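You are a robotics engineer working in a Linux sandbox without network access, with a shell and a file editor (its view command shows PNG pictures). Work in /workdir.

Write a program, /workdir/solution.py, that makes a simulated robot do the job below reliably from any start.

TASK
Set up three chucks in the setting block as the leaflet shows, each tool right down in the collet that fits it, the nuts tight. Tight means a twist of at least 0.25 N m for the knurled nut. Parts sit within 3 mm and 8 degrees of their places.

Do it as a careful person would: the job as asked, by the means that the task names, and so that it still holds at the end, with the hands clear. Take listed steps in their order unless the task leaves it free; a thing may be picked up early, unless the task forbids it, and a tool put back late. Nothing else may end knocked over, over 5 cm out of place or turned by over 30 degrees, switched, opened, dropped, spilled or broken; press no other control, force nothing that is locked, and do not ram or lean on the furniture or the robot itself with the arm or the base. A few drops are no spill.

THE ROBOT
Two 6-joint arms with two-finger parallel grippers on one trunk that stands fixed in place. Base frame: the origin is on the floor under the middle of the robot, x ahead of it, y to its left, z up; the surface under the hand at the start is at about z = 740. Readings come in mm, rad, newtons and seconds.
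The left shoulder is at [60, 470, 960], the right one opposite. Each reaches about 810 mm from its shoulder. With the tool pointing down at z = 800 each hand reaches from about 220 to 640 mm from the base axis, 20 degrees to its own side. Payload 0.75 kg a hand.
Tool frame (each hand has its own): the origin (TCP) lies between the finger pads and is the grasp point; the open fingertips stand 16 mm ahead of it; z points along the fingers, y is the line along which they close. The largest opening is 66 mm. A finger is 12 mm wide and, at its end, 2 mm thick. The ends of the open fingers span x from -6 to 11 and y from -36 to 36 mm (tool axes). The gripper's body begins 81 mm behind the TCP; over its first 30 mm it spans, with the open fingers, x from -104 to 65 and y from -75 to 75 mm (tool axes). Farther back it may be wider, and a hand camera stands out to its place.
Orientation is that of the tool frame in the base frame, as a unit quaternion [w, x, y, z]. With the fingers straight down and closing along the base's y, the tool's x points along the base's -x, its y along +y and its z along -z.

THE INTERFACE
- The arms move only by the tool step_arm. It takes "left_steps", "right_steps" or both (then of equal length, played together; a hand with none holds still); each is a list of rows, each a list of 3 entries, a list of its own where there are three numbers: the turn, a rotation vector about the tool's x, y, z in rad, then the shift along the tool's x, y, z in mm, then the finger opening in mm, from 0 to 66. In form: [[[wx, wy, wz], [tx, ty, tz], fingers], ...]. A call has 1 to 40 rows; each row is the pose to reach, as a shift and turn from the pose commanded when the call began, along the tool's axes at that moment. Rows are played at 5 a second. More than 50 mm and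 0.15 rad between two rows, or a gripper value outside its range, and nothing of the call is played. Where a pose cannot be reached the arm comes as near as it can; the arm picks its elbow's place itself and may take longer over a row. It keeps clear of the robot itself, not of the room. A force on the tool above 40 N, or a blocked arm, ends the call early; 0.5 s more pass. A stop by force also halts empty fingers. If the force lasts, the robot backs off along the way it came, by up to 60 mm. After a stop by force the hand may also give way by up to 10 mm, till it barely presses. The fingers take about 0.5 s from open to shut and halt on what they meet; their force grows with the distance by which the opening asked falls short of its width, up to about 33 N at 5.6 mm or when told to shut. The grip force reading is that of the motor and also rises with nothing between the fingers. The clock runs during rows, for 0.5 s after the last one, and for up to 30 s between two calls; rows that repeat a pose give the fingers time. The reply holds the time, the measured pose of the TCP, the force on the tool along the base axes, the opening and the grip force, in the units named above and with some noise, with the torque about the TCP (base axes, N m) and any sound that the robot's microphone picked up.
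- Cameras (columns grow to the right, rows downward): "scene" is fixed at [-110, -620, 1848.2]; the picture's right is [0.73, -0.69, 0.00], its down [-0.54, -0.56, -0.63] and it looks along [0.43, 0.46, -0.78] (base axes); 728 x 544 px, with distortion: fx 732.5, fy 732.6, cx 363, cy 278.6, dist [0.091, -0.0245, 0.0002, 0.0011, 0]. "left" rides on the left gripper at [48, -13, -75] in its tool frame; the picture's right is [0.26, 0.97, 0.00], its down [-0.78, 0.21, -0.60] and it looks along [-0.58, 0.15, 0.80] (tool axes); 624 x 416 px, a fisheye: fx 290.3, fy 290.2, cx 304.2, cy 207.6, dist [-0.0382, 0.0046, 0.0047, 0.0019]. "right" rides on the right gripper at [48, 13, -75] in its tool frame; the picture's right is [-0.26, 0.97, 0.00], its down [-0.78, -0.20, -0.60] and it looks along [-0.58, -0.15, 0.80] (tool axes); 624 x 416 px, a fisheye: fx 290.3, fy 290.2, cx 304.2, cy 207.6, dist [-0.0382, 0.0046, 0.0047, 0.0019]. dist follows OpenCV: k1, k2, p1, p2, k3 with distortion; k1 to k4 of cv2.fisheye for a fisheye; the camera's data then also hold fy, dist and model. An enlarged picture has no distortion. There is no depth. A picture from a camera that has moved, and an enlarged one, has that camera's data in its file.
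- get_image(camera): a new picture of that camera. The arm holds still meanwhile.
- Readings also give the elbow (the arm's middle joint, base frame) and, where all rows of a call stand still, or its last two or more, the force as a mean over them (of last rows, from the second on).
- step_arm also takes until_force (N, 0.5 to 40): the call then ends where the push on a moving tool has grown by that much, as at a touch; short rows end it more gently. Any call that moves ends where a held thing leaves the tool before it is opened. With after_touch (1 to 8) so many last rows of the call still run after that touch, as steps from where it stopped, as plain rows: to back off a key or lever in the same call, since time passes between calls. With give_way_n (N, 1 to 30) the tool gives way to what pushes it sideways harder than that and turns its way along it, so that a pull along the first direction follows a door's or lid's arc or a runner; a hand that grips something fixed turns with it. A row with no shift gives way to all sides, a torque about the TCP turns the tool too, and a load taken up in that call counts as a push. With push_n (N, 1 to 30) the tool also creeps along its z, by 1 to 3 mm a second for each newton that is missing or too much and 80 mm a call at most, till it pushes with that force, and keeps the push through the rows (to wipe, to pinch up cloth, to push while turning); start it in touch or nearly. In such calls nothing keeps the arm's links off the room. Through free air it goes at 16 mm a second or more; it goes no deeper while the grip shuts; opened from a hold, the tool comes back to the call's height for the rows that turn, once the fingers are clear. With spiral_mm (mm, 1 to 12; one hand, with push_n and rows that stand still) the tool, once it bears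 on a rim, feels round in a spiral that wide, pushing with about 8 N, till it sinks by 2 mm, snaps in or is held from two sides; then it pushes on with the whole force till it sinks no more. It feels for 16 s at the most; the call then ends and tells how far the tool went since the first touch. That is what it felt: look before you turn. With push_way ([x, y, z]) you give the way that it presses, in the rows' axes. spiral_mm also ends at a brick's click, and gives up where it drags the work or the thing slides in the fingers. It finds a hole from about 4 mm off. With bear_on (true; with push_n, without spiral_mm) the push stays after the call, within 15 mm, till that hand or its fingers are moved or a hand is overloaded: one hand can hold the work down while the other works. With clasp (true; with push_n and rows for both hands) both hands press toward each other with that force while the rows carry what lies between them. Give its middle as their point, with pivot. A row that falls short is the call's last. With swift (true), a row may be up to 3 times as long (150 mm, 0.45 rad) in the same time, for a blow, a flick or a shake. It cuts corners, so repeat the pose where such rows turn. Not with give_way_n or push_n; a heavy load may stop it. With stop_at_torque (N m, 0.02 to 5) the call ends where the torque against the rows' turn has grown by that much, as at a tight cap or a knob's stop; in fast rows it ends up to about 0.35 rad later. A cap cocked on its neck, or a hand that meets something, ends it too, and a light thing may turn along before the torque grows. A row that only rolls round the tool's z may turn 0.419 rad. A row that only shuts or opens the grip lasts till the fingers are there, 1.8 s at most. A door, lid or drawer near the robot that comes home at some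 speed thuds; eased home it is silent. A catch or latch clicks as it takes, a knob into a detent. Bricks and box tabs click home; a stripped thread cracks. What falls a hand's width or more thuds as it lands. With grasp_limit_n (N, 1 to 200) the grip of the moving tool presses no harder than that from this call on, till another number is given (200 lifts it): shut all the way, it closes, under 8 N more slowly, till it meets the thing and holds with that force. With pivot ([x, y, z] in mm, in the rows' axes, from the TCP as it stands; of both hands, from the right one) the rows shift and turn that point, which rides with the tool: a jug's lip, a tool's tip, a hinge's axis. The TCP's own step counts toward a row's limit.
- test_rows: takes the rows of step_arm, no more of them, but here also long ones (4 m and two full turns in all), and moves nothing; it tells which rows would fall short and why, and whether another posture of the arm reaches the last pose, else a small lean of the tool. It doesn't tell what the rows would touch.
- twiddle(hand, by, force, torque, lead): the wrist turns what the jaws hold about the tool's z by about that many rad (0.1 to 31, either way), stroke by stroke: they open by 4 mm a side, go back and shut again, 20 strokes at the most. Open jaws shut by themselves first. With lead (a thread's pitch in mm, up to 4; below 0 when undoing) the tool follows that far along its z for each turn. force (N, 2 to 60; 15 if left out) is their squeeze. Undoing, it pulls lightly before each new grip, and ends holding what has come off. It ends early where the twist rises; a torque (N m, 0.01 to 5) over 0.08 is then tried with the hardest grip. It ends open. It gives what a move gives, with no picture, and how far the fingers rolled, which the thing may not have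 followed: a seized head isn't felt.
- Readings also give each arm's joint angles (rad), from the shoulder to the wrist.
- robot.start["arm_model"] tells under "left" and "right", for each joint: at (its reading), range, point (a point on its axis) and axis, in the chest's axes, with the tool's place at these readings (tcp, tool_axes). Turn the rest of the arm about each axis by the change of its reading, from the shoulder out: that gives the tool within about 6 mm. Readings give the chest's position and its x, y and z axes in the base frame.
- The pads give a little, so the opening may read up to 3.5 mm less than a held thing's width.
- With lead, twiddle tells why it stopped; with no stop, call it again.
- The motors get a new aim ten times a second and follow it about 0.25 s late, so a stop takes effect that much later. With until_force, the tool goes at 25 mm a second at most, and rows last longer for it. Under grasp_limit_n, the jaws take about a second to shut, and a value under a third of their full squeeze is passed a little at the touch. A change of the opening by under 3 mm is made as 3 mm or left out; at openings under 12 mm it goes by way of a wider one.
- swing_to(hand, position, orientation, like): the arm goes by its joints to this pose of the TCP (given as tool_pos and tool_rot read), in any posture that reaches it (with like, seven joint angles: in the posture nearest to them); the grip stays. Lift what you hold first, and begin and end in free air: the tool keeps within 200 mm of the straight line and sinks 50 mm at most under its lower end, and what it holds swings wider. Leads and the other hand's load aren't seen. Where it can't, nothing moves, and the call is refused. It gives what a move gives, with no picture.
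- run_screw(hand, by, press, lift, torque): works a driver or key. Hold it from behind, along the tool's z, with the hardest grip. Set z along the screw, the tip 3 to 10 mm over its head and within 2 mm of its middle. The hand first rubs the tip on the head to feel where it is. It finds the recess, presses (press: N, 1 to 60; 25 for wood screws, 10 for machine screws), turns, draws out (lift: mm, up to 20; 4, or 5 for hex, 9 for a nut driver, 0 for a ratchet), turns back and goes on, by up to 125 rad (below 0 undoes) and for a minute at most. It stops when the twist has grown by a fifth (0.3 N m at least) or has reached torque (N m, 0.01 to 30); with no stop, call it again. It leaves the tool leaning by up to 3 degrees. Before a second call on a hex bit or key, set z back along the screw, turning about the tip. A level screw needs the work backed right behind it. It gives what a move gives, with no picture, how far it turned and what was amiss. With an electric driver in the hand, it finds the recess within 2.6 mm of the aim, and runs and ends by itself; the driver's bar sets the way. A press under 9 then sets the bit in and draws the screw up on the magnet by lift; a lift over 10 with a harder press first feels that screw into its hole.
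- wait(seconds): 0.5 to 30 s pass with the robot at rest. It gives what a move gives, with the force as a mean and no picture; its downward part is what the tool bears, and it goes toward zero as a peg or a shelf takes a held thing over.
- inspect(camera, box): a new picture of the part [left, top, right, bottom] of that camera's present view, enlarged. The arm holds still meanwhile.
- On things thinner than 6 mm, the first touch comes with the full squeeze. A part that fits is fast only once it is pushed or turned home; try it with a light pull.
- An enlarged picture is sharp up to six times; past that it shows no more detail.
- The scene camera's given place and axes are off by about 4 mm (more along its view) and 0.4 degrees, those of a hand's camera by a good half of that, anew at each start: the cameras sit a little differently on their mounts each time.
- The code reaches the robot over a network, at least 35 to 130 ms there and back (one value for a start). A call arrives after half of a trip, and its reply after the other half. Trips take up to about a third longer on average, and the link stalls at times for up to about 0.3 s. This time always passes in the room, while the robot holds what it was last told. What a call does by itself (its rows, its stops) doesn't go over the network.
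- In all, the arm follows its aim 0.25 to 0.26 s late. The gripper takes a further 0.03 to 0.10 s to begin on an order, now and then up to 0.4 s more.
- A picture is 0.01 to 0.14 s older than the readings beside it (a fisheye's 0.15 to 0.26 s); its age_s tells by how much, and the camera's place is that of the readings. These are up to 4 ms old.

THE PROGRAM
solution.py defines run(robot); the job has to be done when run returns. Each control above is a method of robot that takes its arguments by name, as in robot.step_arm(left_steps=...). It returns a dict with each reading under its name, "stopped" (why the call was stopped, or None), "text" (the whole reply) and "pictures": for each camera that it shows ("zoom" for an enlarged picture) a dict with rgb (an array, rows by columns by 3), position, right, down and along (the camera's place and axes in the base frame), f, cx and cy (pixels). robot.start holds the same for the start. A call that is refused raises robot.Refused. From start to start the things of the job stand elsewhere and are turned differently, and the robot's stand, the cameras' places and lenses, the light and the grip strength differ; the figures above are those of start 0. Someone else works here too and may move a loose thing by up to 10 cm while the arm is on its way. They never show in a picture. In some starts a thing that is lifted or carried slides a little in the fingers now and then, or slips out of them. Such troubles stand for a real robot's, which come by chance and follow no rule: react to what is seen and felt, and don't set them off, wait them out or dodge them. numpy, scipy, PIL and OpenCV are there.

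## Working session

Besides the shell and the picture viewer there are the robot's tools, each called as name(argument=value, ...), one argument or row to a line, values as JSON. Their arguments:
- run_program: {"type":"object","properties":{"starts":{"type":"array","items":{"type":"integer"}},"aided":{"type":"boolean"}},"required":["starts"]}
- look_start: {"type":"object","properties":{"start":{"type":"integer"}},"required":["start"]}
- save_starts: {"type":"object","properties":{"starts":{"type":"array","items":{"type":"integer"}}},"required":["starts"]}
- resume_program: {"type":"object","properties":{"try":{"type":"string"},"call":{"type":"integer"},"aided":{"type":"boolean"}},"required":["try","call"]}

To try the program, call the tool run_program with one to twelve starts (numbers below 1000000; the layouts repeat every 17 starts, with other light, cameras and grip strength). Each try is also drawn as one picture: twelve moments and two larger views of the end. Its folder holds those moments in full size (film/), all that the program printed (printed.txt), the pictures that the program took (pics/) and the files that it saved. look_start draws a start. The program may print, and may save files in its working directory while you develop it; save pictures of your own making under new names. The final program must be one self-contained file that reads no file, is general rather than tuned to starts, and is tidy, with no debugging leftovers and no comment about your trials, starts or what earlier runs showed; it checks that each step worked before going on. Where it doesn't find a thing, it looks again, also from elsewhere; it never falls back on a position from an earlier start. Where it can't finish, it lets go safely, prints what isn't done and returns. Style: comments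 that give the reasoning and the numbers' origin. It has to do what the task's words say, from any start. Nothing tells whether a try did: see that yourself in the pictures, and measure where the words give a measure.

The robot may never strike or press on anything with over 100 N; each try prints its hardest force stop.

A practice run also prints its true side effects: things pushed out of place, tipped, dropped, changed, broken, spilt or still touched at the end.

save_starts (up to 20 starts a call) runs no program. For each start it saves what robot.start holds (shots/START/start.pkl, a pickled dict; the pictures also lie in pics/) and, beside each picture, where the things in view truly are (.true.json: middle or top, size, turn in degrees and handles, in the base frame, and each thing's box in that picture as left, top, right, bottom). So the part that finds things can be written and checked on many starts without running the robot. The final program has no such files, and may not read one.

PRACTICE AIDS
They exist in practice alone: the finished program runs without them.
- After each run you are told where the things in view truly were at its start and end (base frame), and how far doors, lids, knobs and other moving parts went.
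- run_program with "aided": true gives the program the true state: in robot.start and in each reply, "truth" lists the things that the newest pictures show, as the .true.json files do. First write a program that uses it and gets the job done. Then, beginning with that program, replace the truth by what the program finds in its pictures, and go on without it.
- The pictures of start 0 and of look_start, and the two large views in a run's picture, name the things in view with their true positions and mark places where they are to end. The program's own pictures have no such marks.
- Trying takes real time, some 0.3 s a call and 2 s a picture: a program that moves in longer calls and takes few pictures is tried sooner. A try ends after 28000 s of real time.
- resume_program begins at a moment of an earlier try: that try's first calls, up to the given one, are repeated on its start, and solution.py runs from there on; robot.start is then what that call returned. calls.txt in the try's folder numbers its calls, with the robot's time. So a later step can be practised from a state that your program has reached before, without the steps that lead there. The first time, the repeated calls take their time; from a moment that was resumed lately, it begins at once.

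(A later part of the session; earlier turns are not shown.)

```bash
cd /workdir && cat src/e_survey.py src/f_plan.py
```

```text
# -------------------------------------------------------------------- survey

# The part of the bench that the arms can work on.
BENCH_LOW, BENCH_HIGH = np.array([210.0, -490.0]), np.array([690.0, 390.0])
BENCH_CORNERS = np.array([(x, y, z) for x in (BENCH_LOW[0], BENCH_HIGH[0])
                          for y in (BENCH_LOW[1], BENCH_HIGH[1]) for z in (TABLE, TABLE + 70)])
# The tool block's three holes: along it, and how high their floors are.
TOOL_HOLES = [frame(p=(0, y, 6)) for y in (-55, 0, 55)]


class Survey:
    """Finds things anywhere on the bench in one picture."""

    CELL = 40.0

    def __init__(self, picture):
        self.picture = picture
        spots = self.spots(12.0)
        spots = spots[picture.shows(picture.project(spots))]
        self.grain = Grain(picture, picture.scale(spots.mean(0)))
        # The bench's middle is mostly bare, so the median there is its colour in this light.
        self.bare = np.median(self.colours(spots[np.argsort(length(spots - (450, -30, TABLE)))[:600]]), 0)

    @staticmethod
    def spots(step):
        x, y = (np.arange(a + step / 2, b, step) for a, b in zip(BENCH_LOW, BENCH_HIGH))
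        return np.stack(np.meshgrid(x, y, [TABLE], indexing="ij"), -1)[:, :, 0]

    def colours(self, P):
        return 2 * np.log(self.picture.sample(self.picture.soft, self.picture.project(P)))

    def tone(self, P):
        """Lightness and warmth (red over blue) at points, as logs against the bare bench."""
        colour = self.colours(P) - self.bare
        return colour.mean(-1), colour[..., 0] - colour[..., 2]

    def looks_right(self, thing):
        """Tell steel, black, gold, wood and the grey block apart; edges alone can mistake them."""
        shape = thing.shape
        if isinstance(shape, Slab):
            top = np.c_[grid(0.4, 0.1, np.eye(2)) * shape.half * 2, np.full(64, shape.height)]
            warmth = np.median(self.tone(apply(thing.pose, top))[1])
            return warmth < -0.2 if shape is BLOCK else warmth > 0.15
        if shape in TOOLS:
            # 67 mm up are the edge finder's red band, the reamer's gold flutes, the test bar's black head.
            facing = unit(apply(inverse(thing.pose), self.picture.eye) * [1, 1, 0])
            band = apply(thing.pose, grid(2, 1, np.eye(3)) + 6 * facing + 67 * UP)
            red, green, blue = self.colours(band).mean(0) - self.bare
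            kind = 2 if red < -1.05 else 1 if green - blue > 0.6 else 0
            return shape is TOOLS[kind] and (kind > 0 or red - green > 0.25)
        light, warmth = np.median(self.tone(apply(thing.pose, shape.points * [0.85, 0.85, 1])), 1)
        return light < -0.6 if shape is NUT else light > -0.75 and warmth < 0.3

    def cells(self, behind):
        """The middles of the cells in view, up to x = behind; seen from farther off, parts are too small."""
        spots = self.spots(self.CELL).reshape(-1, 3)
        spots = spots[(spots[:, 0] < behind + self.CELL / 2) & self.picture.shows(self.picture.project(spots))]
        away = length(spots - self.picture.eye)
        return spots[away < 1.6 * np.percentile(away, 20)]

    def unexplained(self, cells, known):
        """Those cells that show edges of something other than the known things."""
        spots = self.spots(3.0) + 8 * UP
        pixels = self.picture.project(spots)
        hidden = ~self.picture.unhidden(spots.reshape(-1, 3), known).reshape(spots.shape[:2])
        edgy = (length(self.picture.sample(self.grain.lie, pixels)) > 0.4) & self.picture.shows(pixels)
        edgy = spots[edgy & (cv2.dilate(np.uint8(hidden), np.ones((5, 5))) == 0)]
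        return [cell for cell in cells if (np.abs(edgy - cell).max(1) < 0.7 * self.CELL).sum() > 12]

    def places(self, group, poses, cells, step):
        """The best place of a group of things in each cell and pose, best first."""
        shifts, found = grid(self.CELL / 2, step), []
        for cell in cells:
            for pose in poses:
                pose = shifted(pose, cell)
                E = self.picture.edges_of([Thing(t.shape, pose @ t.pose) for t in group])
                if len(E) >= 15:
                    scores = self.grain.score(E, shifts)
                    found.append((scores.max(), shifted(pose, shifts[scores.argmax()])))
        return [pose for _, pose in sorted(found, key=lambda f: -f[0])]

    def slabs(self, shape, yaws, known, any_colour=False):
        """Fits of a block, sought by its colour first and then by its edges; the best first."""
        spots = self.spots(10.0) + shape.height * UP
        warmth = self.tone(spots)[1]
        likely = self.picture.shows(self.picture.project(spots)) & (warmth < -0.2 if shape is BLOCK else warmth > 0.15)
        # A block is narrow: a wide field of its colour is something else.
        peak = cv2.blur(np.float32(likely), (5, 5)) - cv2.blur(np.float32(likely), (25, 25))
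        group = [Thing(shape, np.eye(4))] + [Thing(TOOLS[1], hole) for hole in TOOL_HOLES if shape is TOOL_BLOCK]
        fits = []
        for cell in np.unique((spots[(peak > 0.35) | any_colour][:, :2] - BENCH_LOW) // self.CELL, axis=0):
            middle = np.r_[BENCH_LOW + (cell + 0.5) * self.CELL, TABLE]
            if any(thing.distance(middle + 20 * UP) < 0 for thing in known):
                continue
            for pose in self.places(group, [standing(0, 0, 0, a) for a in yaws], [middle], 2.5)[:1]:
                fit = Fit([self.picture], [Thing(t.shape, pose @ t.pose) for t in group],
                          doubts(4, 4, yaw=0.04), (4, 2, 1, 1), known)
                # The reamers only stand in for tools that may be there, so the block has to convince alone.
                fit = Fit([self.picture], [Thing(shape, fit.poses[0])], doubts(2, 2, yaw=0.02), (2, 1, 1), known)
                if fit.share > 0.65 if any_colour else fit.share > 0.5 and fit.good > 22 and self.looks_right(fit.thing):
                    fits.append(fit)
        return sorted(fits, key=lambda f: -f.merit)

    def tools_in(self, tool_block, shapes):
        """Those of the tools that stand in the block's holes."""
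        found, around = [], [tool_block]
        for shape in shapes:
            fits = []
            for hole in TOOL_HOLES:
                poses = seek(self.picture, shape, [tool_block.pose @ hole], grid(5, 1), 0.7, around)
                fits.append(best_fit(self.picture, shape, poses[:2], doubts(1.5, 1.5), (1.5, 1), around))
            fits = [f for f in fits if f.share > 0.4 and self.looks_right(f.thing)]
            found += [max(fits, key=lambda f: f.merit).thing] if fits else []
        return found

    def parts(self, shapes, known, cells, lying):
        """Fits of what may be parts of these like shapes, each as the shape that suits it; the best first."""
        typical, poses, doubt = shapes[len(shapes) // 2], [np.eye(4)], doubts(4, 4)
        if lying:
            # At half a step's yaw the part's ends are 2 mm off, which the blur forgives.
            yaws = np.linspace(0, 2 * np.pi, int(typical.height * 0.8), endpoint=False)
            poses, doubt = frame(spin(2, yaws)) @ typical.lying, doubts(4, 4, 0, 0.02, 0.02, 0.06)
            cells = self.unexplained(cells, known)
        likely = (Thing(typical, pose) for pose in self.places([Thing(typical, np.eye(4))], poses, cells, 2.0))
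        found = []
        for guess in islice((t for t in likely if has_room(t, known) and self.looks_right(t)), 30):
            fits = [Fit([self.picture], [Thing(s, guess.pose)], doubt, (2, 1, 1), known) for s in shapes]
            fit = max(fits, key=lambda f: f.good)
            # Something that is mostly hidden could be borrowing the edges of what hides it.
            if fit.share > 0.5 and fit.good >= 25 and self.looks_right(fit.thing):
                found.append(fit)
        return sorted(found, key=lambda f: -f.merit)

    def still_shows(self, part, others):
        """Whether a thing is where it is thought to be; out of sight, it is taken to be."""
        if not self.picture.shows(self.picture.project(part.middle)):
            return True
        fit = Fit([self.picture], [part], doubts(2, 2, 1, 0.01, 0.01, 0.02), (2, 1, 1), others)
        return fit.share > (0.5 if isinstance(part.shape, Slab) else 0.6) and self.looks_right(fit.thing)

    def patches(self, earlier, explained, last_seen):
        """Spots with edges that are new since an earlier survey and none of the explained things; the likeliest first."""
        changed = length(cv2.GaussianBlur(self.picture.soft - earlier.picture.soft, (0, 0), 1.5)) > 0.07
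        # Slivers come from the parked arms, which never stop at quite the same place.
        changed = cv2.dilate(cv2.morphologyEx(np.uint8(changed), cv2.MORPH_OPEN, np.ones((5, 5))), np.ones((9, 9)))
        news, spots = self.picture.without(explained, changed), self.spots(2.0) + 25 * UP
        pixels = news.project(spots)
        edgy = np.float32(length(news.sample(Grain(news, 0.5).lie, pixels)) > 0.35) * news.shows(pixels)
        # Most parts come to rest within a hand's length of where they fell.
        near = 1 / (1 + (length((spots - last_seen)[..., :2]) / 150) ** 2)
        for _ in range(5):
            mass = cv2.GaussianBlur(edgy, (0, 0), 8)
            if mass.max() < 0.04:
                return
            spot = spots.reshape(-1, 3)[np.argmax(mass * near * (mass >= 0.04))]
            edgy *= length(spots - spot) > 45
            say("patch", spot, mass.max())
            yield spot


def fallen_poses(pictures, shape, spot, half, things):
    """The poses, within half of a spot, in which a fallen part suits some pictures; the best first.

    It may rest on or against anything, so it is tried in every direction, as low as the things there allow.
    """
    step = 2.5
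    marks, levels = np.arange(-half - 55, half + 56, step), np.arange(0, 90, 2.0)
    P = np.stack(np.meshgrid(marks + spot[0], marks + spot[1], levels + TABLE - 3, indexing="ij"), -1)
    # Only what is well inside a thing counts, as its place is known to a few mm.
    floor = TABLE + ((Bench(things).distance(P.reshape(-1, 3)).reshape(P.shape[:3]) < -2.5) * levels).max(-1)
    grains = [Grain(p.without([t for t in things if isinstance(t.shape, Lathe)]), 1.3 * p.scale(spot)) for p in pictures]
    flat = grid(half, step)[length(grid(half, step)) < half]
    # Steps of direction that move the part's ends by 5 mm.
    angle, found = 5 / np.hypot(shape.radius, shape.height / 2), []
    for lean in np.linspace(0, np.pi, 1 + 2 * round(np.pi / angle / 2)):
        for R in spin(2, np.linspace(0, 2 * np.pi, 1 + int(2 * np.pi * np.sin(lean) / angle), False)) @ spin(1, lean):
            points = (shape.points - shape.height / 2 * UP) @ R.T
            i, j = np.rint((flat[:, None, :2] + points[:, :2] - marks[0]) / step).astype(int).T
            shifts = flat + ((floor[i, j].T - points[:, 2]).max(1) - spot[2])[:, None] * UP
            thing = Thing(shape, frame(R, spot - R[:, 2] * shape.height / 2))
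            scores = sum(g.evidence(thing, shifts) / np.sqrt(g.blur) for g in grains)
            found.append((scores.max(), shifted(thing.pose, shifts[scores.argmax()])))
    return [pose for _, pose in sorted(found, key=lambda f: -f[0])]


def joint_fit(pictures, guesses, others):
    """The best fit to several pictures from any of the guesses, and how many of its edges are found and in view."""
    found = []
    for guess in guesses:
        part = Fit(pictures, [guess], doubts(2, 2, 2, 0.05, 0.05, 0.05), (3, 2, 1.5, 1), others).thing
        # The hand's place is known to a mm or two, so each picture gets to shift the part by that much.
        fits = [Fit([p], [part], doubts(1, 1, 1, 0.01, 0.01, 0.01), (1.5, 1, 0.6, 0.5), others) for p in pictures]
        found.append((part, sum(f.good for f in fits), sum(f.seen for f in fits)))
    return max(found, key=lambda f: f[1] ** 2 / (f[2] + 20))


def fallen_part(pictures, shapes, spot, half, others):
    """The part, of one of some like shapes, that the pictures show within half of a spot, or None."""
    typical = shapes[len(shapes) // 2]
    guesses = [Thing(typical, pose) for pose in fallen_poses(pictures, typical, spot, half, others)[:120]]
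    for _ in range(3):
        part, good, seen = joint_fit(pictures, guesses, others)
        # Its rings and glints make for half-right fits a few mm off.
        guesses = [Thing(shape, shifted(part.pose, by)) for shape in shapes for by in grid(4.5, 3, np.eye(3))]
    say("pin", part.shape.name, part.middle, round(lean_of(part.pose) / DEG), good, seen)
    # Where there is no part, other things' edges make up to 45 % of a fit.
    return part if good > 0.5 * seen + 5 else None


def bore_of(picture, collet):
    """The radius of a collet's bore; its edge shows 0.6 mm farther out, on the chamfer."""
    radii = np.arange(4.5, 9.6, 0.25)
    grain = Grain(picture, 0.25 * picture.scale(collet.middle))
    scores = [grain.score(apply(collet.pose, round_edges(r, 39, 30)), grid(0.75, 0.5)).max() for r in radii]
    return radii[np.argmax(np.convolve(scores, np.ones(3), "same"))] - 0.6


def yaw_scores(picture, body, others, yaws):
    """How well a body's shank agrees with a picture, turned by each of the yaws."""
    grain, scores = Grain(picture, 0.3 * picture.scale(body.middle)), []
    for yaw in yaws:
        turned = Thing(BODY, body.pose @ standing(0, 0, 0, yaw))
        E = picture.edges_of([turned], others)
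        E = E[apply(inverse(turned.pose), E[:, 2])[:, 2] < BODY.SHANK_LENGTH - 1]
        scores.append(grain.score(E, grid(0.75, 0.5)).max() * len(E) / (len(E) + 10) if len(E) else 0.0)
    return np.array(scores)


def has_room(thing, others):
    P = apply(thing.pose, np.vstack([thing.shape.points, thing.shape.points * [0.5, 0.5, 1]]))
    return all(other.distance(P).min() > -4 and length(other.middle - thing.middle) > 12 for other in others)


class Leaflets:
    """The sheets that lean behind the work, their feet at x = foot."""

    LEAN = 63 * DEG

    def __init__(self, foot):
        self.foot = foot

    def distance(self, P):
        return (self.foot - P[..., 0]) * np.sin(self.LEAN) + (P[..., 2] - TABLE) * np.cos(self.LEAN)


class Clutter(Leaflets):
    """Whatever else stands on the bench: all that isn't bare, and the leaflets behind."""

    STEP = 4.0
    HEIGHT = 38.0         # the neighbouring kits' nearest things are lower than this

    def __init__(self, survey, block, known):
        picture, spots = survey.picture, survey.spots(self.STEP)
        light, warmth = survey.tone(spots)
        hidden = ~picture.unhidden(spots.reshape(-1, 3), known).reshape(light.shape)
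        seen = picture.shows(picture.project(spots)) & ~cv2.dilate(np.uint8(hidden), np.ones((7, 7))).astype(bool)
        bare = seen & (np.abs(warmth) < 0.17) & (light > -0.9) & (light < 0.35)
        front = np.flatnonzero(bare.mean(1) > 0.15)[0]
        foreign = cv2.morphologyEx(np.uint8(seen & ~bare), cv2.MORPH_OPEN, np.ones((3, 3)))
        foreign[:front + 4] = 0
        self.gaps = cv2.distanceTransform(1 - foreign, cv2.DIST_L2, 5) * self.STEP
        # The leaflet's foot is where the bare bench ends behind the block.
        x, y = block.pose[:2, 3]
        behind = (spots[:, 0, 0] > x + 100)[:, None] & (np.abs(spots[0, :, 1] - y) < 150)
        covered = np.flatnonzero((foreign * behind).sum(1) > 0.5 * (seen * behind).sum(1) + 5)
        super().__init__(spots[covered[0], 0, 0] - self.STEP if len(covered) else BENCH_HIGH[0])

    def distance(self, P):
        cell = np.clip((P[..., :2] - BENCH_LOW) // self.STEP, 0, np.array(self.gaps.shape) - 1).astype(int)
        beside, above = self.gaps[cell[..., 0], cell[..., 1]] - self.STEP / 2, P[..., 2] - TABLE - self.HEIGHT
        return np.minimum(np.maximum(beside, above), super().distance(P))


# ------------------------------------------------------------------ planning

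CASE_POINTS = Gripper.case_points()
# Stands in for things not yet seen: the whole bench, up to above the tallest tool.
ANYTHING = Thing(Slab("anything", 2000, 2000, 115), standing(500, 0))


class Bench:
    """All that the hand has to keep clear of."""

    FAR = 28.0            # clearances beyond this are all the same
    STAND = (186, 830)    # front and top of the beam that carries the arms, as test_rows draws them

    def __init__(self, things, clutter=None):
        self.things, self.clutter = list(things), clutter

    def besides(self, *things):
        return [t for t in self.things if t not in things]

    def distance(self, P, without=()):
        found = np.minimum(np.minimum(P[:, 2] - TABLE, self.FAR), (P[:, [0, 2]] - self.STAND).max(1))
        if self.clutter:
            found = np.minimum(found, self.clutter.distance(P))
        things = [t for t in self.things if t not in without and t.in_hand is None and not t.lost]
        low = np.flatnonzero(P[:, 2] < TABLE + 150 + self.FAR)
        Q = P[low]
        for thing in things:
            reach = np.hypot(thing.shape.radius, thing.shape.height / 2) + self.FAR
            near = low[((Q - thing.middle) ** 2).sum(1) < reach ** 2]
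            found[near] = np.minimum(found[near], thing.distance(P[near]))
        return found

    def clearance(self, poses, points, without=()):
        """For each pose, the least distance of some points in its frame from anything."""
        found = [np.zeros(0)]
        for first in range(0, len(poses), 200):
            T = poses[first:first + 200]
            P = points @ np.swapaxes(T[:, :3, :3], 1, 2) + T[:, None, :3, 3]
            found.append(self.distance(P.reshape(-1, 3), without).reshape(len(T), -1).min(1))
        return np.concatenate(found)

    def hand_clearance(self, poses, opening, without=()):
        # The case is less well known than the fingers, and thin things can poke between its points.
        return np.minimum(self.clearance(poses, Gripper(opening).finger_points(), without),
                          self.clearance(poses, CASE_POINTS, without) - 4)

    def awkwardness(self, side, tools, opening, rise, without=()):
        """A cost for working at each of the tool poses and rising from it; infinite where it can't be done."""
        room = np.min([joint_room(backward(side, shifted(tools, up * UP))) for up in (0, rise / 2, rise)], 0)
        clear = np.zeros(room.shape)
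        # Heights are known better than places, and the fingertips work close above things.
        clear[room > 0] = self.hand_clearance(shifted(tools[room > 0], 4 * UP), opening, without)
        # The straighter the elbow and the flatter the hand, the more the hand scatters and yields.
        straight = np.maximum(1.3 - backward(side, tools)[..., 2], 0)
        cost = (3 * np.maximum(1 - room / 0.25, 0) ** 2 + 5 * np.maximum(1 - clear / 10, 0) ** 2
                + 1.5 * straight ** 2 + 0.3 * (np.arccos(-tools[..., 2, 2].clip(-1, 1)) / (30 * DEG) - 0.8) ** 2)
        return np.where(clear > 3, cost, np.inf)

    def route(self, arm, goal, opening=None):
        """Legs of joint angles to the goal: up by the shoulder as far as needed, across, down."""
        start, held = arm.joints, arm.held
        lifts = np.array([0, 0.04, 0.08, 0.14, 0.22, 0.32, 0.45, 0.6])
        best, roomiest = None, 0.4
        for up, down in sorted(((a, b) for a in lifts for b in lifts), key=sum):
            corners = [start, start - [0, up, 0, 0, 0, 0], goal - [0, down, 0, 0, 0, 0], goal]
            legs = [np.linspace(a, b, 2 + int(np.abs(b - a).max() / 0.02))
                    for a, b in zip(corners, corners[1:]) if np.any(a != b)]
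            poses = forward(arm.side, np.concatenate(legs))
            room = self.hand_clearance(poses, opening or arm.gap)
            if held:
                room = np.minimum(room, self.clearance(poses, apply(held.in_hand, held.shape.points)))
            # Near its ends a route may be as tight as they are. On the way the arm trails by up
            # to 12 mm, and a part may also slide down in the fingers.
            way = np.r_[0, np.cumsum(length(np.diff(poses[:, :3, 3], axis=0)))]
            wanted = np.minimum(room[0] + 0.2 * way, room[-1] + 0.2 * (way[-1] - way)) - 1.5
            wanted = np.minimum(wanted, 23 if held else 15)
            share = 1 + ((room - wanted) / np.maximum(wanted, 5)).min()
            if share >= 1:
                return legs
            if share > roomiest + 0.02:
                best, roomiest = legs, share
        return best

    def travel(self, arm, goal, opening=None):
        if not arm.aim_known:
            arm.swing(arm.joints)
        legs = self.route(arm, goal, opening)
        if legs is None:
            raise Trouble("no free way for the %s arm" % arm.side)
        for leg in legs:
            arm.glide(leg, speed=150 if arm.held else 220, opening=opening)


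def parking_joints(side, eye):
    """Above the stand, out of the other arm's way, and hiding as little of the bench from an eye as may be."""
    spots, found = Survey.spots(20.0).reshape(-1, 1, 3), []
    for waist in np.array([90, 105]) * DEG * (-1 if side == "left" else 1):
        for out, up in ((250, 120), (250, -10), (190, -10)):
            q = backward(side, frame(hand_axes(waist, 0), SHOULDER[side] + spin(2, waist) @ (out, 0, up)))
            balls = limbs(side, q)
            found.append(((length(np.cross(balls[:, :3] - spots, unit(eye - spots))) < balls[:, 3]).any(1).sum(), q))
    return min(found, key=lambda f: f[0])[1]


class Hold:
    """How a shape is gripped: the point z of its axis lies ahead of the TCP, between the pads.

    Heading and tilt of a grasp count in the part's frame; with a roll of a quarter turn the
    pads lie on its ends. rise: how far the hand lifts. spare: how much wider it opens.
    """

    HEADINGS = np.arange(0, 360, 5) * DEG

    def __init__(self, z, ahead, width, rise=40.0, tilts=(0, 70), roll=0.0, spare=16.0):
        self.z, self.ahead, self.width, self.rise, self.roll = z, ahead, width, rise, roll
        self.opening = min(width + spare, WIDE_OPEN)
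        self.tilts = np.arange(tilts[0], tilts[1] + 1, 5) * DEG
        self.grasps = self.grasp(*np.meshgrid(self.HEADINGS, self.tilts))

    def grasp(self, heading, tilt):
        """The tool's pose in the part's frame. The pads' middle is 2.5 mm off the tool's z."""
        return frame(hand_axes(heading, tilt) @ spin(2, self.roll), (0, 0, self.z)) @ frame(p=(-2.5, 0, -self.ahead))

    def slide(self, part):
        """How far a held part is from where this hold should have it."""
        return length(apply(part.in_hand, self.z * UP) - (2.5, 0, self.ahead))


# The heights keep the fingertips some 3 mm above the bench, the block or the collet.
HOLDS = {BODY: Hold(49, 4, 42), NUT: Hold(12.5, 9, 50),
         TOOLS[0]: Hold(68, 4, 13, 48), TOOLS[1]: Hold(72, 4, 14, 48), TOOLS[2]: Hold(70, 4, 20, 48)}
HOLDS.update({shape: Hold(32, 9, 32) for shape in COLLETS})
# The thinner a lying part, the nearer to the fingertips it has to be taken. The
# steepest tilts are for one that stands on its head.
LYING_HOLDS = {BODY: Hold(46, 8, 42, tilts=(20, 150)), NUT: Hold(12.5, 9, 50, tilts=(20, 150)),
               TOOLS[0]: Hold(67, 13, 13, tilts=(30, 130)), TOOLS[1]: Hold(67, 13, 14, tilts=(30, 130)),
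               TOOLS[2]: Hold(68, 11, 20, tilts=(30, 130))}
LYING_HOLDS.update({shape: Hold(31, 10, 32, tilts=(20, 150)) for shape in COLLETS})
# Heights and widths at which a part can be taken for want of room, just to get it into the open.
WAISTS = {BODY: [(8, 25), (18, 25), (37, 42), (46, 42), (61, 37.6)], NUT: [(12.5, 50)],
          TOOLS[0]: [(z, 10) for z in (8, 20, 32, 44)] + [(62, 13), (74, 13)],
          TOOLS[1]: [(z, 13) for z in (8, 20, 32, 44)] + [(60, 14), (74, 14), (88, 14)],
          TOOLS[2]: [(z, 16) for z in (8, 20, 32, 44)] + [(62, 20), (76, 20)]}
WAISTS.update({shape: [(8, 27), (19, 30), (31, 32)] for shape in COLLETS})


def makeshift_holds(shape):
    """Narrowly opened, from any side and also askew, each with a cost; a short part can be taken by its ends."""
    ahead = LYING_HOLDS[shape].ahead
    # The farther from its middle and the more askew a part is held, the likelier it is to swing.
    holds = [(abs(z - shape.height / 2) / 15 + abs(skew) / 8,
              Hold(z, max(ahead, 19.5 - width / 2), width, 40, (0, 180), skew * DEG, 9 + abs(skew) / 3))
             for z, width in WAISTS[shape] for skew in range(-45, 46, 15)]
    return holds + [(0, Hold(shape.height / 2, ahead, shape.height, 40, (90, 90), roll * DEG, 9))
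                    for roll in (-90, 90) if shape.height < 50]
```

```bash
cd /workdir && cat src/g_calibrate.py src/h_job.py
```

```text
# --------------------------------------------------------------- calibration

# Standard deviations of Arm.error: joint offsets, then the camera's seat (shift, turn).
ARM_DOUBT = np.r_[0.015, 0.015, 0.02, 0.04, 0.04, 0.04, 2, 2, 2, 0.004, 0.004, 0.004]


def view_joints(arm, bench, point, count, distances=(220, 270, 340), hiding=None):
    """Up to count postures, as unlike as may be, from which the hand camera sees a point past the
    fingers, and if it can, past all that is on the bench hiding."""
    bearing = np.arctan2(*(point - SHOULDER[arm.side])[1::-1])
    heading, tilt, roll, far = (v.ravel() for v in np.meshgrid(
        np.arange(-60, 61, 15) * DEG, np.arange(0, 61, 10) * DEG, np.array([-30, 0, 30]) * DEG, distances))
    R = hand_axes(bearing + heading, tilt) @ spin(2, roll)
    poses = frame(R, point - R @ arm.seat[:3, 3] - far[:, None] * (R @ unit(np.array([-0.1, 0, 1]))))
    q = backward(arm.side, poses)
    fine = joint_room(q) > 0.12
    fine[fine] = bench.hand_clearance(poses[fine], WIDE_OPEN) > 20
    if hiding:
        sights = point + np.arange(50, 150, 10)[:, None] * unit(poses[:, None] @ arm.seat[:, 3] - np.r_[point, 1])[..., :3]
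        clear = fine & (hiding.distance(sights.reshape(-1, 3)).reshape(len(q), -1).min(1) > 10)
        fine = clear if clear.any() else fine
    q, far = q[fine], far[fine]
    chosen = [int(np.argmin(length(q - q.mean(0)) + far / 100))] if len(q) else []
    while len(chosen) < min(count, len(q)):
        chosen.append(int(np.argmax(length(q[:, None] - q[chosen]).min(1) / far)))
    return q[chosen]


class Sighting:
    """The setting block as one hand picture shows it."""

    def __init__(self, arm, picture, block, slack):
        self.arm, self.picture = arm, picture
        sight = unit(block.middle - picture.eye)
        rolled = [motion(np.r_[0, 0, 0, a * DEG * sight], block.middle) @ block.pose for a in range(-8, 9, 2)]
        self.fit(seek(picture, BLOCK, rolled, grid(slack, 2, across(sight)), 1.2)[:3], (5, 3, 2, 1, 0.6))

    def fit(self, poses, reaches):
        picture = self.picture
        fit = best_fit(picture, BLOCK, poses, doubts(10, 10, 10, 0.06, 0.06, 0.06), reaches)
        self.sound = fit.share > 0.6 and fit.good > 40
        self.seen = inverse(picture.pose) @ fit.poses[0] @ frame(p=(0, 0, BLOCK.height / 2))
        # Besides the fit's own doubt, the arm's links yield by some tenths of a mm.
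        scatter = np.diag(np.repeat([0.25, 0.001], 3) ** 2)
        self.root = np.linalg.cholesky(np.linalg.inv(np.linalg.inv(fit.information + 1e-6 * np.eye(6)) + scatter)).T

    def misfit(self, error, block_pose):
        return self.root @ difference(self.arm.camera(self.picture.read, error) @ self.seen,
                                      block_pose @ frame(p=(0, 0, BLOCK.height / 2)))


def adjust(arms, block, guess, sightings):
    """Set the arms' errors and the block's pose so that all sightings agree."""
    def unpacked(u):
        errors = {arm: u[3 + 12 * k:15 + 12 * k] * ARM_DOUBT for k, arm in enumerate(arms)}
        return errors, guess @ standing(10 * u[0], 10 * u[1], 0, 0.02 * u[2])

    def misfits(u):
        errors, pose = unpacked(u)
        return np.concatenate([u] + [s.misfit(errors[s.arm], pose) for s in sightings if s.sound])

    errors, block.pose = unpacked(least_squares(misfits, np.zeros(3 + 12 * len(arms)), loss="soft_l1", f_scale=2.5).x)
    for arm in arms:
        arm.error = errors[arm]


def calibrate(arms, block):
    """Learn where the hands truly are from their pictures of the bolted block."""
    # Nothing else is known yet: keep above the tallest tool and short of the leaflet.
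    bench = Bench([ANYTHING], Leaflets(block.pose[0, 3] + 110))
    guess, sightings = block.pose, []
    for arm in arms:
        own = []
        for q in view_joints(arm, bench, block.middle, 14):
            if bench.route(arm, q) is None:
                continue
            bench.travel(arm, q)
            own.append(Sighting(arm, arm.eye.take(), block, 24 if any(s.sound for s in own) else 60))
            adjust(arms, block, guess, sightings + own)
            if sum(s.sound for s in own) == 7:
                break
        if sum(s.sound for s in own) < 4:
            raise Trouble("the %s hand's camera does not find the setting block" % arm.side)
        sightings += own
        bench.travel(arm, arm.parking)
    for s in sightings:
        s.picture.pose = s.arm.camera(s.picture.read)
        s.fit([block.pose], (2, 1, 0.6))
    adjust(arms, block, guess, sightings)


# ------------------------------------------------------------------- the work

# The leaflet's chucks T1 to T3, each from the bottom up.
CHUCKS = [(BODY, collet, tool, NUT) for collet, tool in zip(COLLETS, TOOLS)]
LIKE_PARTS = [([NUT], 3), ([BODY], 3), (COLLETS, 3)] + [([tool], 1) for tool in TOOLS]


class Workplace:
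    """The arms and what is known of the bench; it keeps that knowledge up to date."""

    def __init__(self, robot):
        self.arms = [Arm(robot, side) for side in ("right", "left")]
        self.scene = Camera(robot)
        self.block = self.first_survey = None
        self.first_things = []
        self.bench = Bench([])
        self.stacks = [[], [], []]
        self.misses = []          # tool poses at which a part could not be taken
        self.cramped = []         # places where a part left no room for a hand

    def prepare(self):
        """Find the setting block, and bring both hands and the scene camera to agree on it."""
        for arm in self.arms:
            arm.swing(arm.parking)
        yaws = np.arange(-12, 13, 2) * DEG
        fits = (Survey(self.scene.take()).slabs(BLOCK, yaws, [])
                or Survey(self.scene.mosaic(BENCH_CORNERS, 1.2)).slabs(BLOCK, yaws, [], any_colour=True))
        if not fits:
            raise Hopeless("the setting block is not in sight")
        self.block = fits[0].thing
        calibrate(self.arms, self.block)
        self.bench = Bench([self.block])
        view, block = self.scene.view, self.block
        picture = self.scene.take(apply(block.pose, BLOCK.outline(BLOCK.height)[:, 0]), 25)
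        shift = (seek(picture, BLOCK, [block.pose], grid(30, 1.5), 1.0)[0] - block.pose)[:3, 3]
        doubt = doubts(3, 3, 5, 0.005, 0.005, 0.005, view.pose[:3, :3])
        fit = Fit([picture], [block], doubt, (3, 2, 1, 0.6), pivot=view.eye,
                  start=np.r_[np.linalg.solve(doubt[:3, :3], shift), 0, 0, 0])
        view.pose = inverse(fit.move) @ view.pose

    def socket(self, k):
        """The pose of a body that is home in socket k, a little deeper if anything."""
        return self.block.pose @ frame(p=(0, BLOCK.SOCKETS[k], BLOCK.height + 1 - BODY.SHANK_LENGTH))

    def on_block(self, thing):
        return any(length((thing.pose - self.socket(k))[:2, 3]) < 15 for k in range(3))

    def park(self, but=None):
        for arm in self.arms:
            if arm is not but and np.abs(arm.joints - arm.parking).max() > 0.1:
                self.bench.travel(arm, arm.parking, None if arm.held else WIDE_OPEN)

    def find(self, shape):
        """The part of this shape to fit next; it looks again if need be."""
        if not self.spares(shape) or self.disturbed():
            self.survey()
        if not self.spares(shape):
            self.survey()
        if not self.spares(shape):
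            raise Hopeless("no %s is in sight" % shape.name)
        # One that is cramped waits till its neighbours are gone. One that is stuck in a chuck or has
        # fallen onto the block is in the way and comes first. Else from left to right, as the sockets go.
        return max(self.spares(shape), key=lambda t: (
            -self.times_cramped(t), self.on_block(t) or t.middle[2] > TABLE + 45, t.pose[1, 3]))

    def times_cramped(self, part):
        return sum(length(place - part.middle) < 20 for place in self.cramped)

    def spares(self, shape):
        return [t for t in self.bench.things if t.shape is shape and not t.lost and t not in sum(self.stacks, [])]

    def disturbed(self):
        """Whether a loose thing has left its place, as far as the arms leave the bench in view."""
        if any(thing.lost for thing in self.bench.things):
            return True
        picture = self.scene.take().past(self.arms)
        grain = Grain(picture, 0.5)
        for thing in self.bench.things:
            if picture.shows(picture.project(thing.points)).all() and not self.on_block(thing):
                E = picture.edges_of([thing], self.bench.besides(thing))
                # A thing in its place scores 0.35 or more, the bare bench 0.15 at most.
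                if len(E) > 15 and grain.score(E, grid(6, 1.5)).max() < 0.22:
                    say("GONE", thing.shape.name, thing.middle, grain.score(E, grid(6, 1.5)).max())
                    return True
        return False

    def missing(self, shapes, count=1):
        """How many of count things of some like shapes are still to be found."""
        return count - sum(thing.shape in shapes for thing in self.bench.things)

    def survey(self):
        """Find anew all that stands or lies loose on the bench."""
        self.park()
        survey, before = Survey(self.scene.mosaic(BENCH_CORNERS, 1.6).past(self.arms)), self.bench
        kept = [t for t in before.things if not t.lost
                and (self.on_block(t) or survey.still_shows(t, before.besides(t)))]
        bench = self.bench = Bench(kept)
        self.add_blocks(survey)
        # A block that is not found again is more likely hidden than gone.
        bench.things += [t for t in before.things if isinstance(t.shape, Slab) and self.missing([t.shape])]
        bench.clutter = Clutter(survey, self.block, bench.things)
        self.add_parts(survey, False, trust=not self.first_survey)
        if self.first_survey:
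            self.hunt(survey, before.besides(*kept))
        self.add_parts(survey, True)
        self.search(survey.picture)
        self.name_collets([t for t in bench.things if t.shape in COLLETS and t not in kept])
        bench.clutter = Clutter(survey, self.block, bench.things)
        if not self.first_survey:
            self.first_survey, self.first_things = survey, [copy(t) for t in bench.things]
        say("survey", [(t.shape.name[:8], *np.round(t.middle[:2]).tolist()) + (() if t.upright else ("lying",)) for t in bench.things if t not in kept])

    def add_blocks(self, survey):
        """Add the wooden blocks, and the tools that stand in theirs, as far as they are missing."""
        things, yaws = self.bench.things, np.arange(0, 180, 3) * DEG
        fits = [fit for shape in (TOOL_BLOCK, CHUCK_BLOCK) if self.missing([shape])
                for fit in survey.slabs(shape, yaws, things)]
        # Either block fits the other's edges by half, so each place goes to the one that fits it best.
        for block in [fit.thing for fit in sorted(fits, key=lambda f: -f.share)]:
            core = apply(block.pose, block.shape.points * [0.5, 0.8, 0] + 20 * UP)
            if self.missing([block.shape]) and all(t.distance(core).min() > 0 for t in things):
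                things.append(block)
        for tool_block in [t for t in things if t.shape is TOOL_BLOCK]:
            things += survey.tools_in(tool_block, [tool for tool in TOOLS if self.missing([tool])])

    def add_parts(self, survey, lying, trust=False):
        """Add those missing parts that stand, or lie, on the bench. trust: a clear fit needs no close look."""
        things = self.bench.things
        # The leaflet's drawings of the parts must not be taken for parts.
        cells = list(survey.cells(max(self.bench.clutter.foot - 30, self.block.pose[0, 3] + 105)))
        if self.first_survey and not lying:
            cells += [apply(t.pose, (0, y, t.shape.height)) for t in things if isinstance(t.shape, Slab)
                      for y in np.linspace(-0.8, 0.8, 6) * t.shape.half[1]]
        for shapes, count in LIKE_PARTS:
            # A tool that seems to stand on the bench stands in its block, if that is not found yet.
            if not self.missing(shapes, count) or shapes[0] in TOOLS and not lying and self.missing([TOOL_BLOCK]):
                continue
            fits, refuted = survey.parts(shapes, things, cells, lying), []
            for fit in fits:
                if not self.missing(shapes, count) or len(refuted) == 3:
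                    break
                if not has_room(fit.thing, things) or any(length(fit.thing.middle - p) < 25 for p in refuted):
                    continue
                # From afar, other things can match up to two thirds of a part's edges.
                if trust and fit.share > 0.72:
                    part = fit.thing
                else:
                    poses = [f.poses[0] for f in fits if length(f.thing.middle - fit.thing.middle) < 25]
                    part = self.close_look(shapes, poses if lying else poses[:1])
                if part:
                    things.append(part)
                else:
                    refuted.append(fit.thing.middle)

    def hunt(self, survey, gone):
        """Look for missing parts wherever the bench has changed since the first survey. gone: as last seen."""
        for shapes, count in LIKE_PARTS:
            for part in [t for t in gone if t.shape in shapes][:self.missing(shapes, count)]:
                moved = [t for t in self.bench.things if all(length(t.middle - f.middle) > 4 for f in self.first_things)]
                spots = chain(survey.patches(self.first_survey, moved, part.middle), [np.r_[part.middle[:2], TABLE + 25]])
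                part = next(filter(None, (self.pin_down(shapes, spot) for spot in spots)), None)
                if part is None:
                    break
                self.bench.things.append(part)

    def pin_down(self, shapes, spot):
        """Find a fallen part near a spot in three of a hand's pictures; one would leave its depth and lean in doubt."""
        arm, half = self.nearest_arm(spot), 25 + shapes[0].height / 2
        pictures = [arm.eye.take(spot[None], half + 30) for _ in self.views(arm, spot, 3, (190, 220, 260, 320))]
        part = pictures and fallen_part(pictures, shapes, spot, half, self.bench.things)
        return self.settled(part, pictures) if part else None

    def close_look(self, shapes, poses):
        """Try the scene camera's guesses at a part on a hand's pictures; returns the part that they bear out."""
        typical, things = shapes[len(shapes) // 2], self.bench.things
        middles = np.array([Thing(typical, pose).middle for pose in poses])
        arm, lean = self.nearest_arm(middles[0]), 0.006 if lean_of(poses[0]) < DEG else 0.05
        doubt, reaches = doubts(2, 2, 2, lean, lean, lean), (3, 2, 1.5, 1, 0.6, 0.5)
        for _ in self.views(arm, np.median(middles, 0), 2, (190, 220, 260, 320)):
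            picture = arm.eye.take(middles, typical.height / 2 + 20)
            guesses = seek(picture, typical, poses, grid(12, 1.5), 1.0)[:15]
            pose = best_fit(picture, typical, guesses, doubt, reaches, things).poses[0]
            fit = max((Fit([picture], [Thing(s, pose)], doubt, reaches, things) for s in shapes), key=lambda f: f.good)
            say("close", fit.thing.shape.name, fit.thing.middle, round(lean_of(fit.thing.pose) / DEG), fit.good, fit.seen)
            sketch(picture, [fit], "close")
            part = self.settled(fit.thing, [picture]) if fit.share > 0.6 and fit.good > 20 else None
            if part:
                return part
        return None

    def settled(self, part, pictures):
        """A part that a hand's pictures show, if it can be there; one that stands on the bench is set plumb."""
        if part.points[:, 2].min() < TABLE - 6 or not has_room(part, self.bench.things):
            return None
        if part.shape in COLLETS and part.upright:
            part.bore = bore_of(max(pictures, key=lambda p: unit(p.eye - part.middle)[2]), part)
        if lean_of(part.pose) < 6 * DEG and part.pose[2, 3] < TABLE + 5:
            part.pose = standing(*part.middle[:2], TABLE, yaw_of(part.pose))
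        return part

    def nearest_arm(self, point):
        return min(self.arms, key=lambda arm: length(point - SHOULDER[arm.side]))

    def views(self, arm, point, count, distances):
        """Bring a hand's camera to unlike views of a point, one by one, above whatever may be on the bench."""
        lofty = Bench([ANYTHING] + self.bench.things, self.bench.clutter)
        self.park(but=arm)
        arm.leave()
        for q in view_joints(arm, lofty, point, count, distances, self.bench):
            if lofty.route(arm, q, WIDE_OPEN) is not None:
                lofty.travel(arm, q, WIDE_OPEN)
                yield q

    def search(self, overview):
        """While parts are missing, look for them with the hands, first where the scene camera saw least."""
        field, bench = np.c_[grid(100, 20, np.eye(2)), np.zeros(100)], self.bench
        points = [np.array([x, y, TABLE]) for y in range(-390, 300, 170) for x in (310, 460, 610)]
        points.sort(key=lambda p: np.mean(overview.shows(overview.project(p + field))
                                          & overview.unhidden(p + field, bench.things)))
        for lying in (False, True):
            for point in points:
                if not any(self.missing(*like) for like in LIKE_PARTS):
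                    return
                arm = self.nearest_arm(point)
                for _ in self.views(arm, point, 1, (270, 340)):
                    survey, before = Survey(arm.eye.take(point + field, 30)), list(bench.things)
                    self.add_blocks(survey)
                    self.add_parts(survey, lying)
                    say("search", point, [(t.shape.name, t.middle.round(), t.upright) for t in bench.besides(*before)])

    def name_collets(self, collets):
        """Tell newly found collets apart by their bores; one that can't be looked into is what is left over."""
        shapes = [s for s in COLLETS if s not in [t.shape for t in self.bench.besides(*collets)]]
        for collet in [t for t in collets if t.upright and not t.bore]:
            self.park()
            picture = self.scene.take(collet.middle[None])
            fit = Fit([picture], [collet], doubts(2, 2, 1), (1.5, 1, 0.6), self.bench.besides(collet))
            collet.bore = bore_of(picture, fit.thing)
        say("bores", np.array([t.bore or 0 for t in collets]))
        names = min(permutations(shapes, len(collets)),
                    key=lambda order: sum(((t.bore or s.bore) - s.bore) ** 2 for t, s in zip(collets, order)))
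        for collet, shape in zip(collets, names):
            collet.shape = shape

    def locate(self, arm, part, slack):
        """Find a resting part within slack of its place; returns the hand's picture, or None."""
        others = self.bench.besides(part)
        picture = arm.eye.take(part.points, slack + 3)
        plumb = lean_of(part.pose) < 2 * DEG
        poses = [motion(np.r_[z * UP, a * UP], part.middle) @ part.pose
                 for z in (-2.5, 0, 2.5) for a in ([0] if plumb else np.arange(-4, 5) * 0.03)]
        doubt = doubts(2, 2, 2, 0.006, 0.006) if plumb else doubts(2, 2, 2, 0.03, 0.03, 0.03)
        poses = [part.pose] + seek(picture, part.shape, poses, grid(slack, 0.7), 0.7, others)[:4]
        fit = best_fit(picture, part.shape, poses, doubt, (2.5, 1.5, 1, 0.7, 0.5, 0.4), others)
        say("locate", part.shape.name, fit.poses[0][:3, 3] - part.pose[:3, 3], fit.good, fit.seen)
        if fit.share < 0.5:
            sketch(picture, [fit], "unfound")
            return None
        part.pose = fit.poses[0]
        if part.shape is BODY:
            self.read_yaw(picture, part)
        return picture

    def read_yaw(self, picture, body):
        """Turn a body's pose so that its flats lie as the picture shows them, if it shows them clearly."""
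        others, yaws = self.bench.besides(body), np.arange(0, 180, 3) * DEG
        scores = yaw_scores(picture, body, others, yaws)
        best = yaws[scores.argmax()]
        rival = scores[np.abs(wrapped(yaws - best, np.pi)) > 15 * DEG].max()
        say("yaw", round(wrapped(best, np.pi) / DEG), "%.3f %.3f" % (scores.max(), rival))
        if scores.max() > 0.1 and scores.max() > 1.12 * rival:
            body.pose = body.pose @ standing(0, 0, 0, wrapped(best, np.pi))
            doubt = doubts(0.3, 0.3, 0.3, 0.002, 0.002, 0.025, body.pose[:3, :3])
            body.pose = Fit([picture], [body], doubt, (1, 0.5, 0.4), others).poses[0]
            body.yaw_known = True

    def look_in_hand(self, arm, also=np.zeros((0, 3)), fresh=False):
        """Measure how the part sits in the fingers; fresh: they have only just shut on it.
        Returns the picture, which also takes in some points, or None if it doesn't show the part."""
        part, others = arm.held, self.bench.besides(arm.held)
        part.pose = arm.held_pose
        picture = arm.eye.take(np.vstack([part.points, part.points - (0 if fresh else 18) * UP, also]), 4)
        part.pose, tcp, pinch = arm.held_pose, arm.pose[:3, 3], arm.pose[:3, 1]
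        ahead = unit(np.cross(pinch, part.pose[:3, 2]))
        along = np.cross(ahead, pinch)
        axes = np.stack([ahead, pinch, along], 1)

        def turned(axis, most):
            return [motion(np.r_[0, 0, 0, a * DEG * axis], tcp) @ part.pose for a in range(-most, most + 1, 2)]

        def worth(fit):
            """One picture tells little about depth, so the farther a fit strays, the better it has to be."""
            move = fit.poses[0] @ inverse(part.pose)
            sideways, _, slide = np.abs((apply(move, tcp) - tcp) @ axes)
            swivel = abs(turn_of(move[:3, :3]) @ pinch) / DEG
            return fit.merit / (1 + min(0.03 * slide, 0.1) + min(0.04 * (sideways + swivel), 0.5))

        if fresh:
            # The shutting fingers push it over the bench and set it parallel to themselves.
            doubt = doubts(1.5, 1.5, 0.7, 0.01, 0.01, 0.01)
            searches = [(doubt, turned(ahead, 6), grid(5, 0.5) + z * UP) for z in (-1, 0, 1)]
        else:
            # Between flat pads it can only slide along them and swivel about the line that joins them.
            doubt, wide = doubts(1, 0.2, 1, 0.002, 0.02, 0.002, axes), doubts(1, 1, 1, 0.01, 0.02, 0.01, axes)
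            shifts = grid(40, 1.0, [ahead, along])
            searches = [(doubt, [part.pose], np.arange(-40, 12, 0.5)[:, None] * along),
                        (wide, turned(pinch, 4), grid(3, 0.5, [ahead, along])),
                        (wide, turned(ahead, 2), grid(3, 0.6, [ahead, pinch, along])),
                        (wide, turned(pinch, 32), shifts[(np.abs(shifts @ ahead) < 8) & (shifts @ along < 12)])]
        fits = [Fit([picture], [part], doubt, (1, 0.5, 0.4), others, tcp)]
        for doubt, poses, shifts in searches:
            fits += [Fit([picture], [Thing(part.shape, pose)], doubt, (1.5, 1, 0.5, 0.4), others, tcp)
                     for pose in seek(picture, part.shape, poses, shifts, 0.5, others)[:3]]
        fit = max(fits, key=worth)
        say("in hand", part.shape.name, fresh, *[x for f in (fits[0], fit, max(fits, key=lambda f: f.merit)) for x in ((difference(f.poses[0], part.pose).reshape(2, 3) @ axes * [[1], [57]]).ravel().round(1), "%d/%d" % (f.good, f.seen))])
        if fit.share < 0.55:
            sketch(picture, [fit], "unheld")
            return None
        # A round part's turn about its axis is of no account, and must not make the hand swing round.
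        part.pose = fit.poses[0] if part.shape is BODY else turned_like(fit.poses[0], part.pose)
        if part.shape is BODY and not part.yaw_known:
            self.read_yaw(picture, part)
        part.in_hand = inverse(arm.pose) @ part.pose
        return picture

    def align(self, picture, things, about):
        """The small motion that brings the block and what is on it to where a picture shows them."""
        fit = Fit([picture], things, doubts(2, 2, 0.5, 0.002, 0.002, 0.004), (2, 1, 0.5, 0.4),
                  self.bench.besides(*things), about)
        say("align", fit.doubt @ fit.u * [1, 1, 1, 57, 57, 57], fit.good, fit.seen)
        return fit.move if fit.share > 0.3 else np.eye(4)

    def look_on_block(self, arm, part, seat):
        """The fit of a part that should be at a seat, measured against what is under it."""
        under = [t for t in self.bench.besides(part) if self.on_block(t) and not t.lost]
        part.pose = seat
        picture = arm.eye.take(part.points, 14)
        picture.pose = inverse(self.align(picture, under, seat[:3, 3])) @ picture.pose
        others = self.bench.besides(part)
        poses = [seat] + seek(picture, part.shape, [seat], np.arange(-6, 35, 0.4)[:, None] * UP, 0.4, others)[:2]
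        fit = best_fit(picture, part.shape, poses, doubts(0.5, 0.5, 2, 0.02, 0.02), (1.5, 1, 0.5, 0.4), others)
        say("SEATED", part.shape.name, difference(fit.poses[0], seat) * [1, 1, 1, 57, 57, 57], fit.good, fit.seen)
        sketch(picture, [fit], "seated")
        return fit
```

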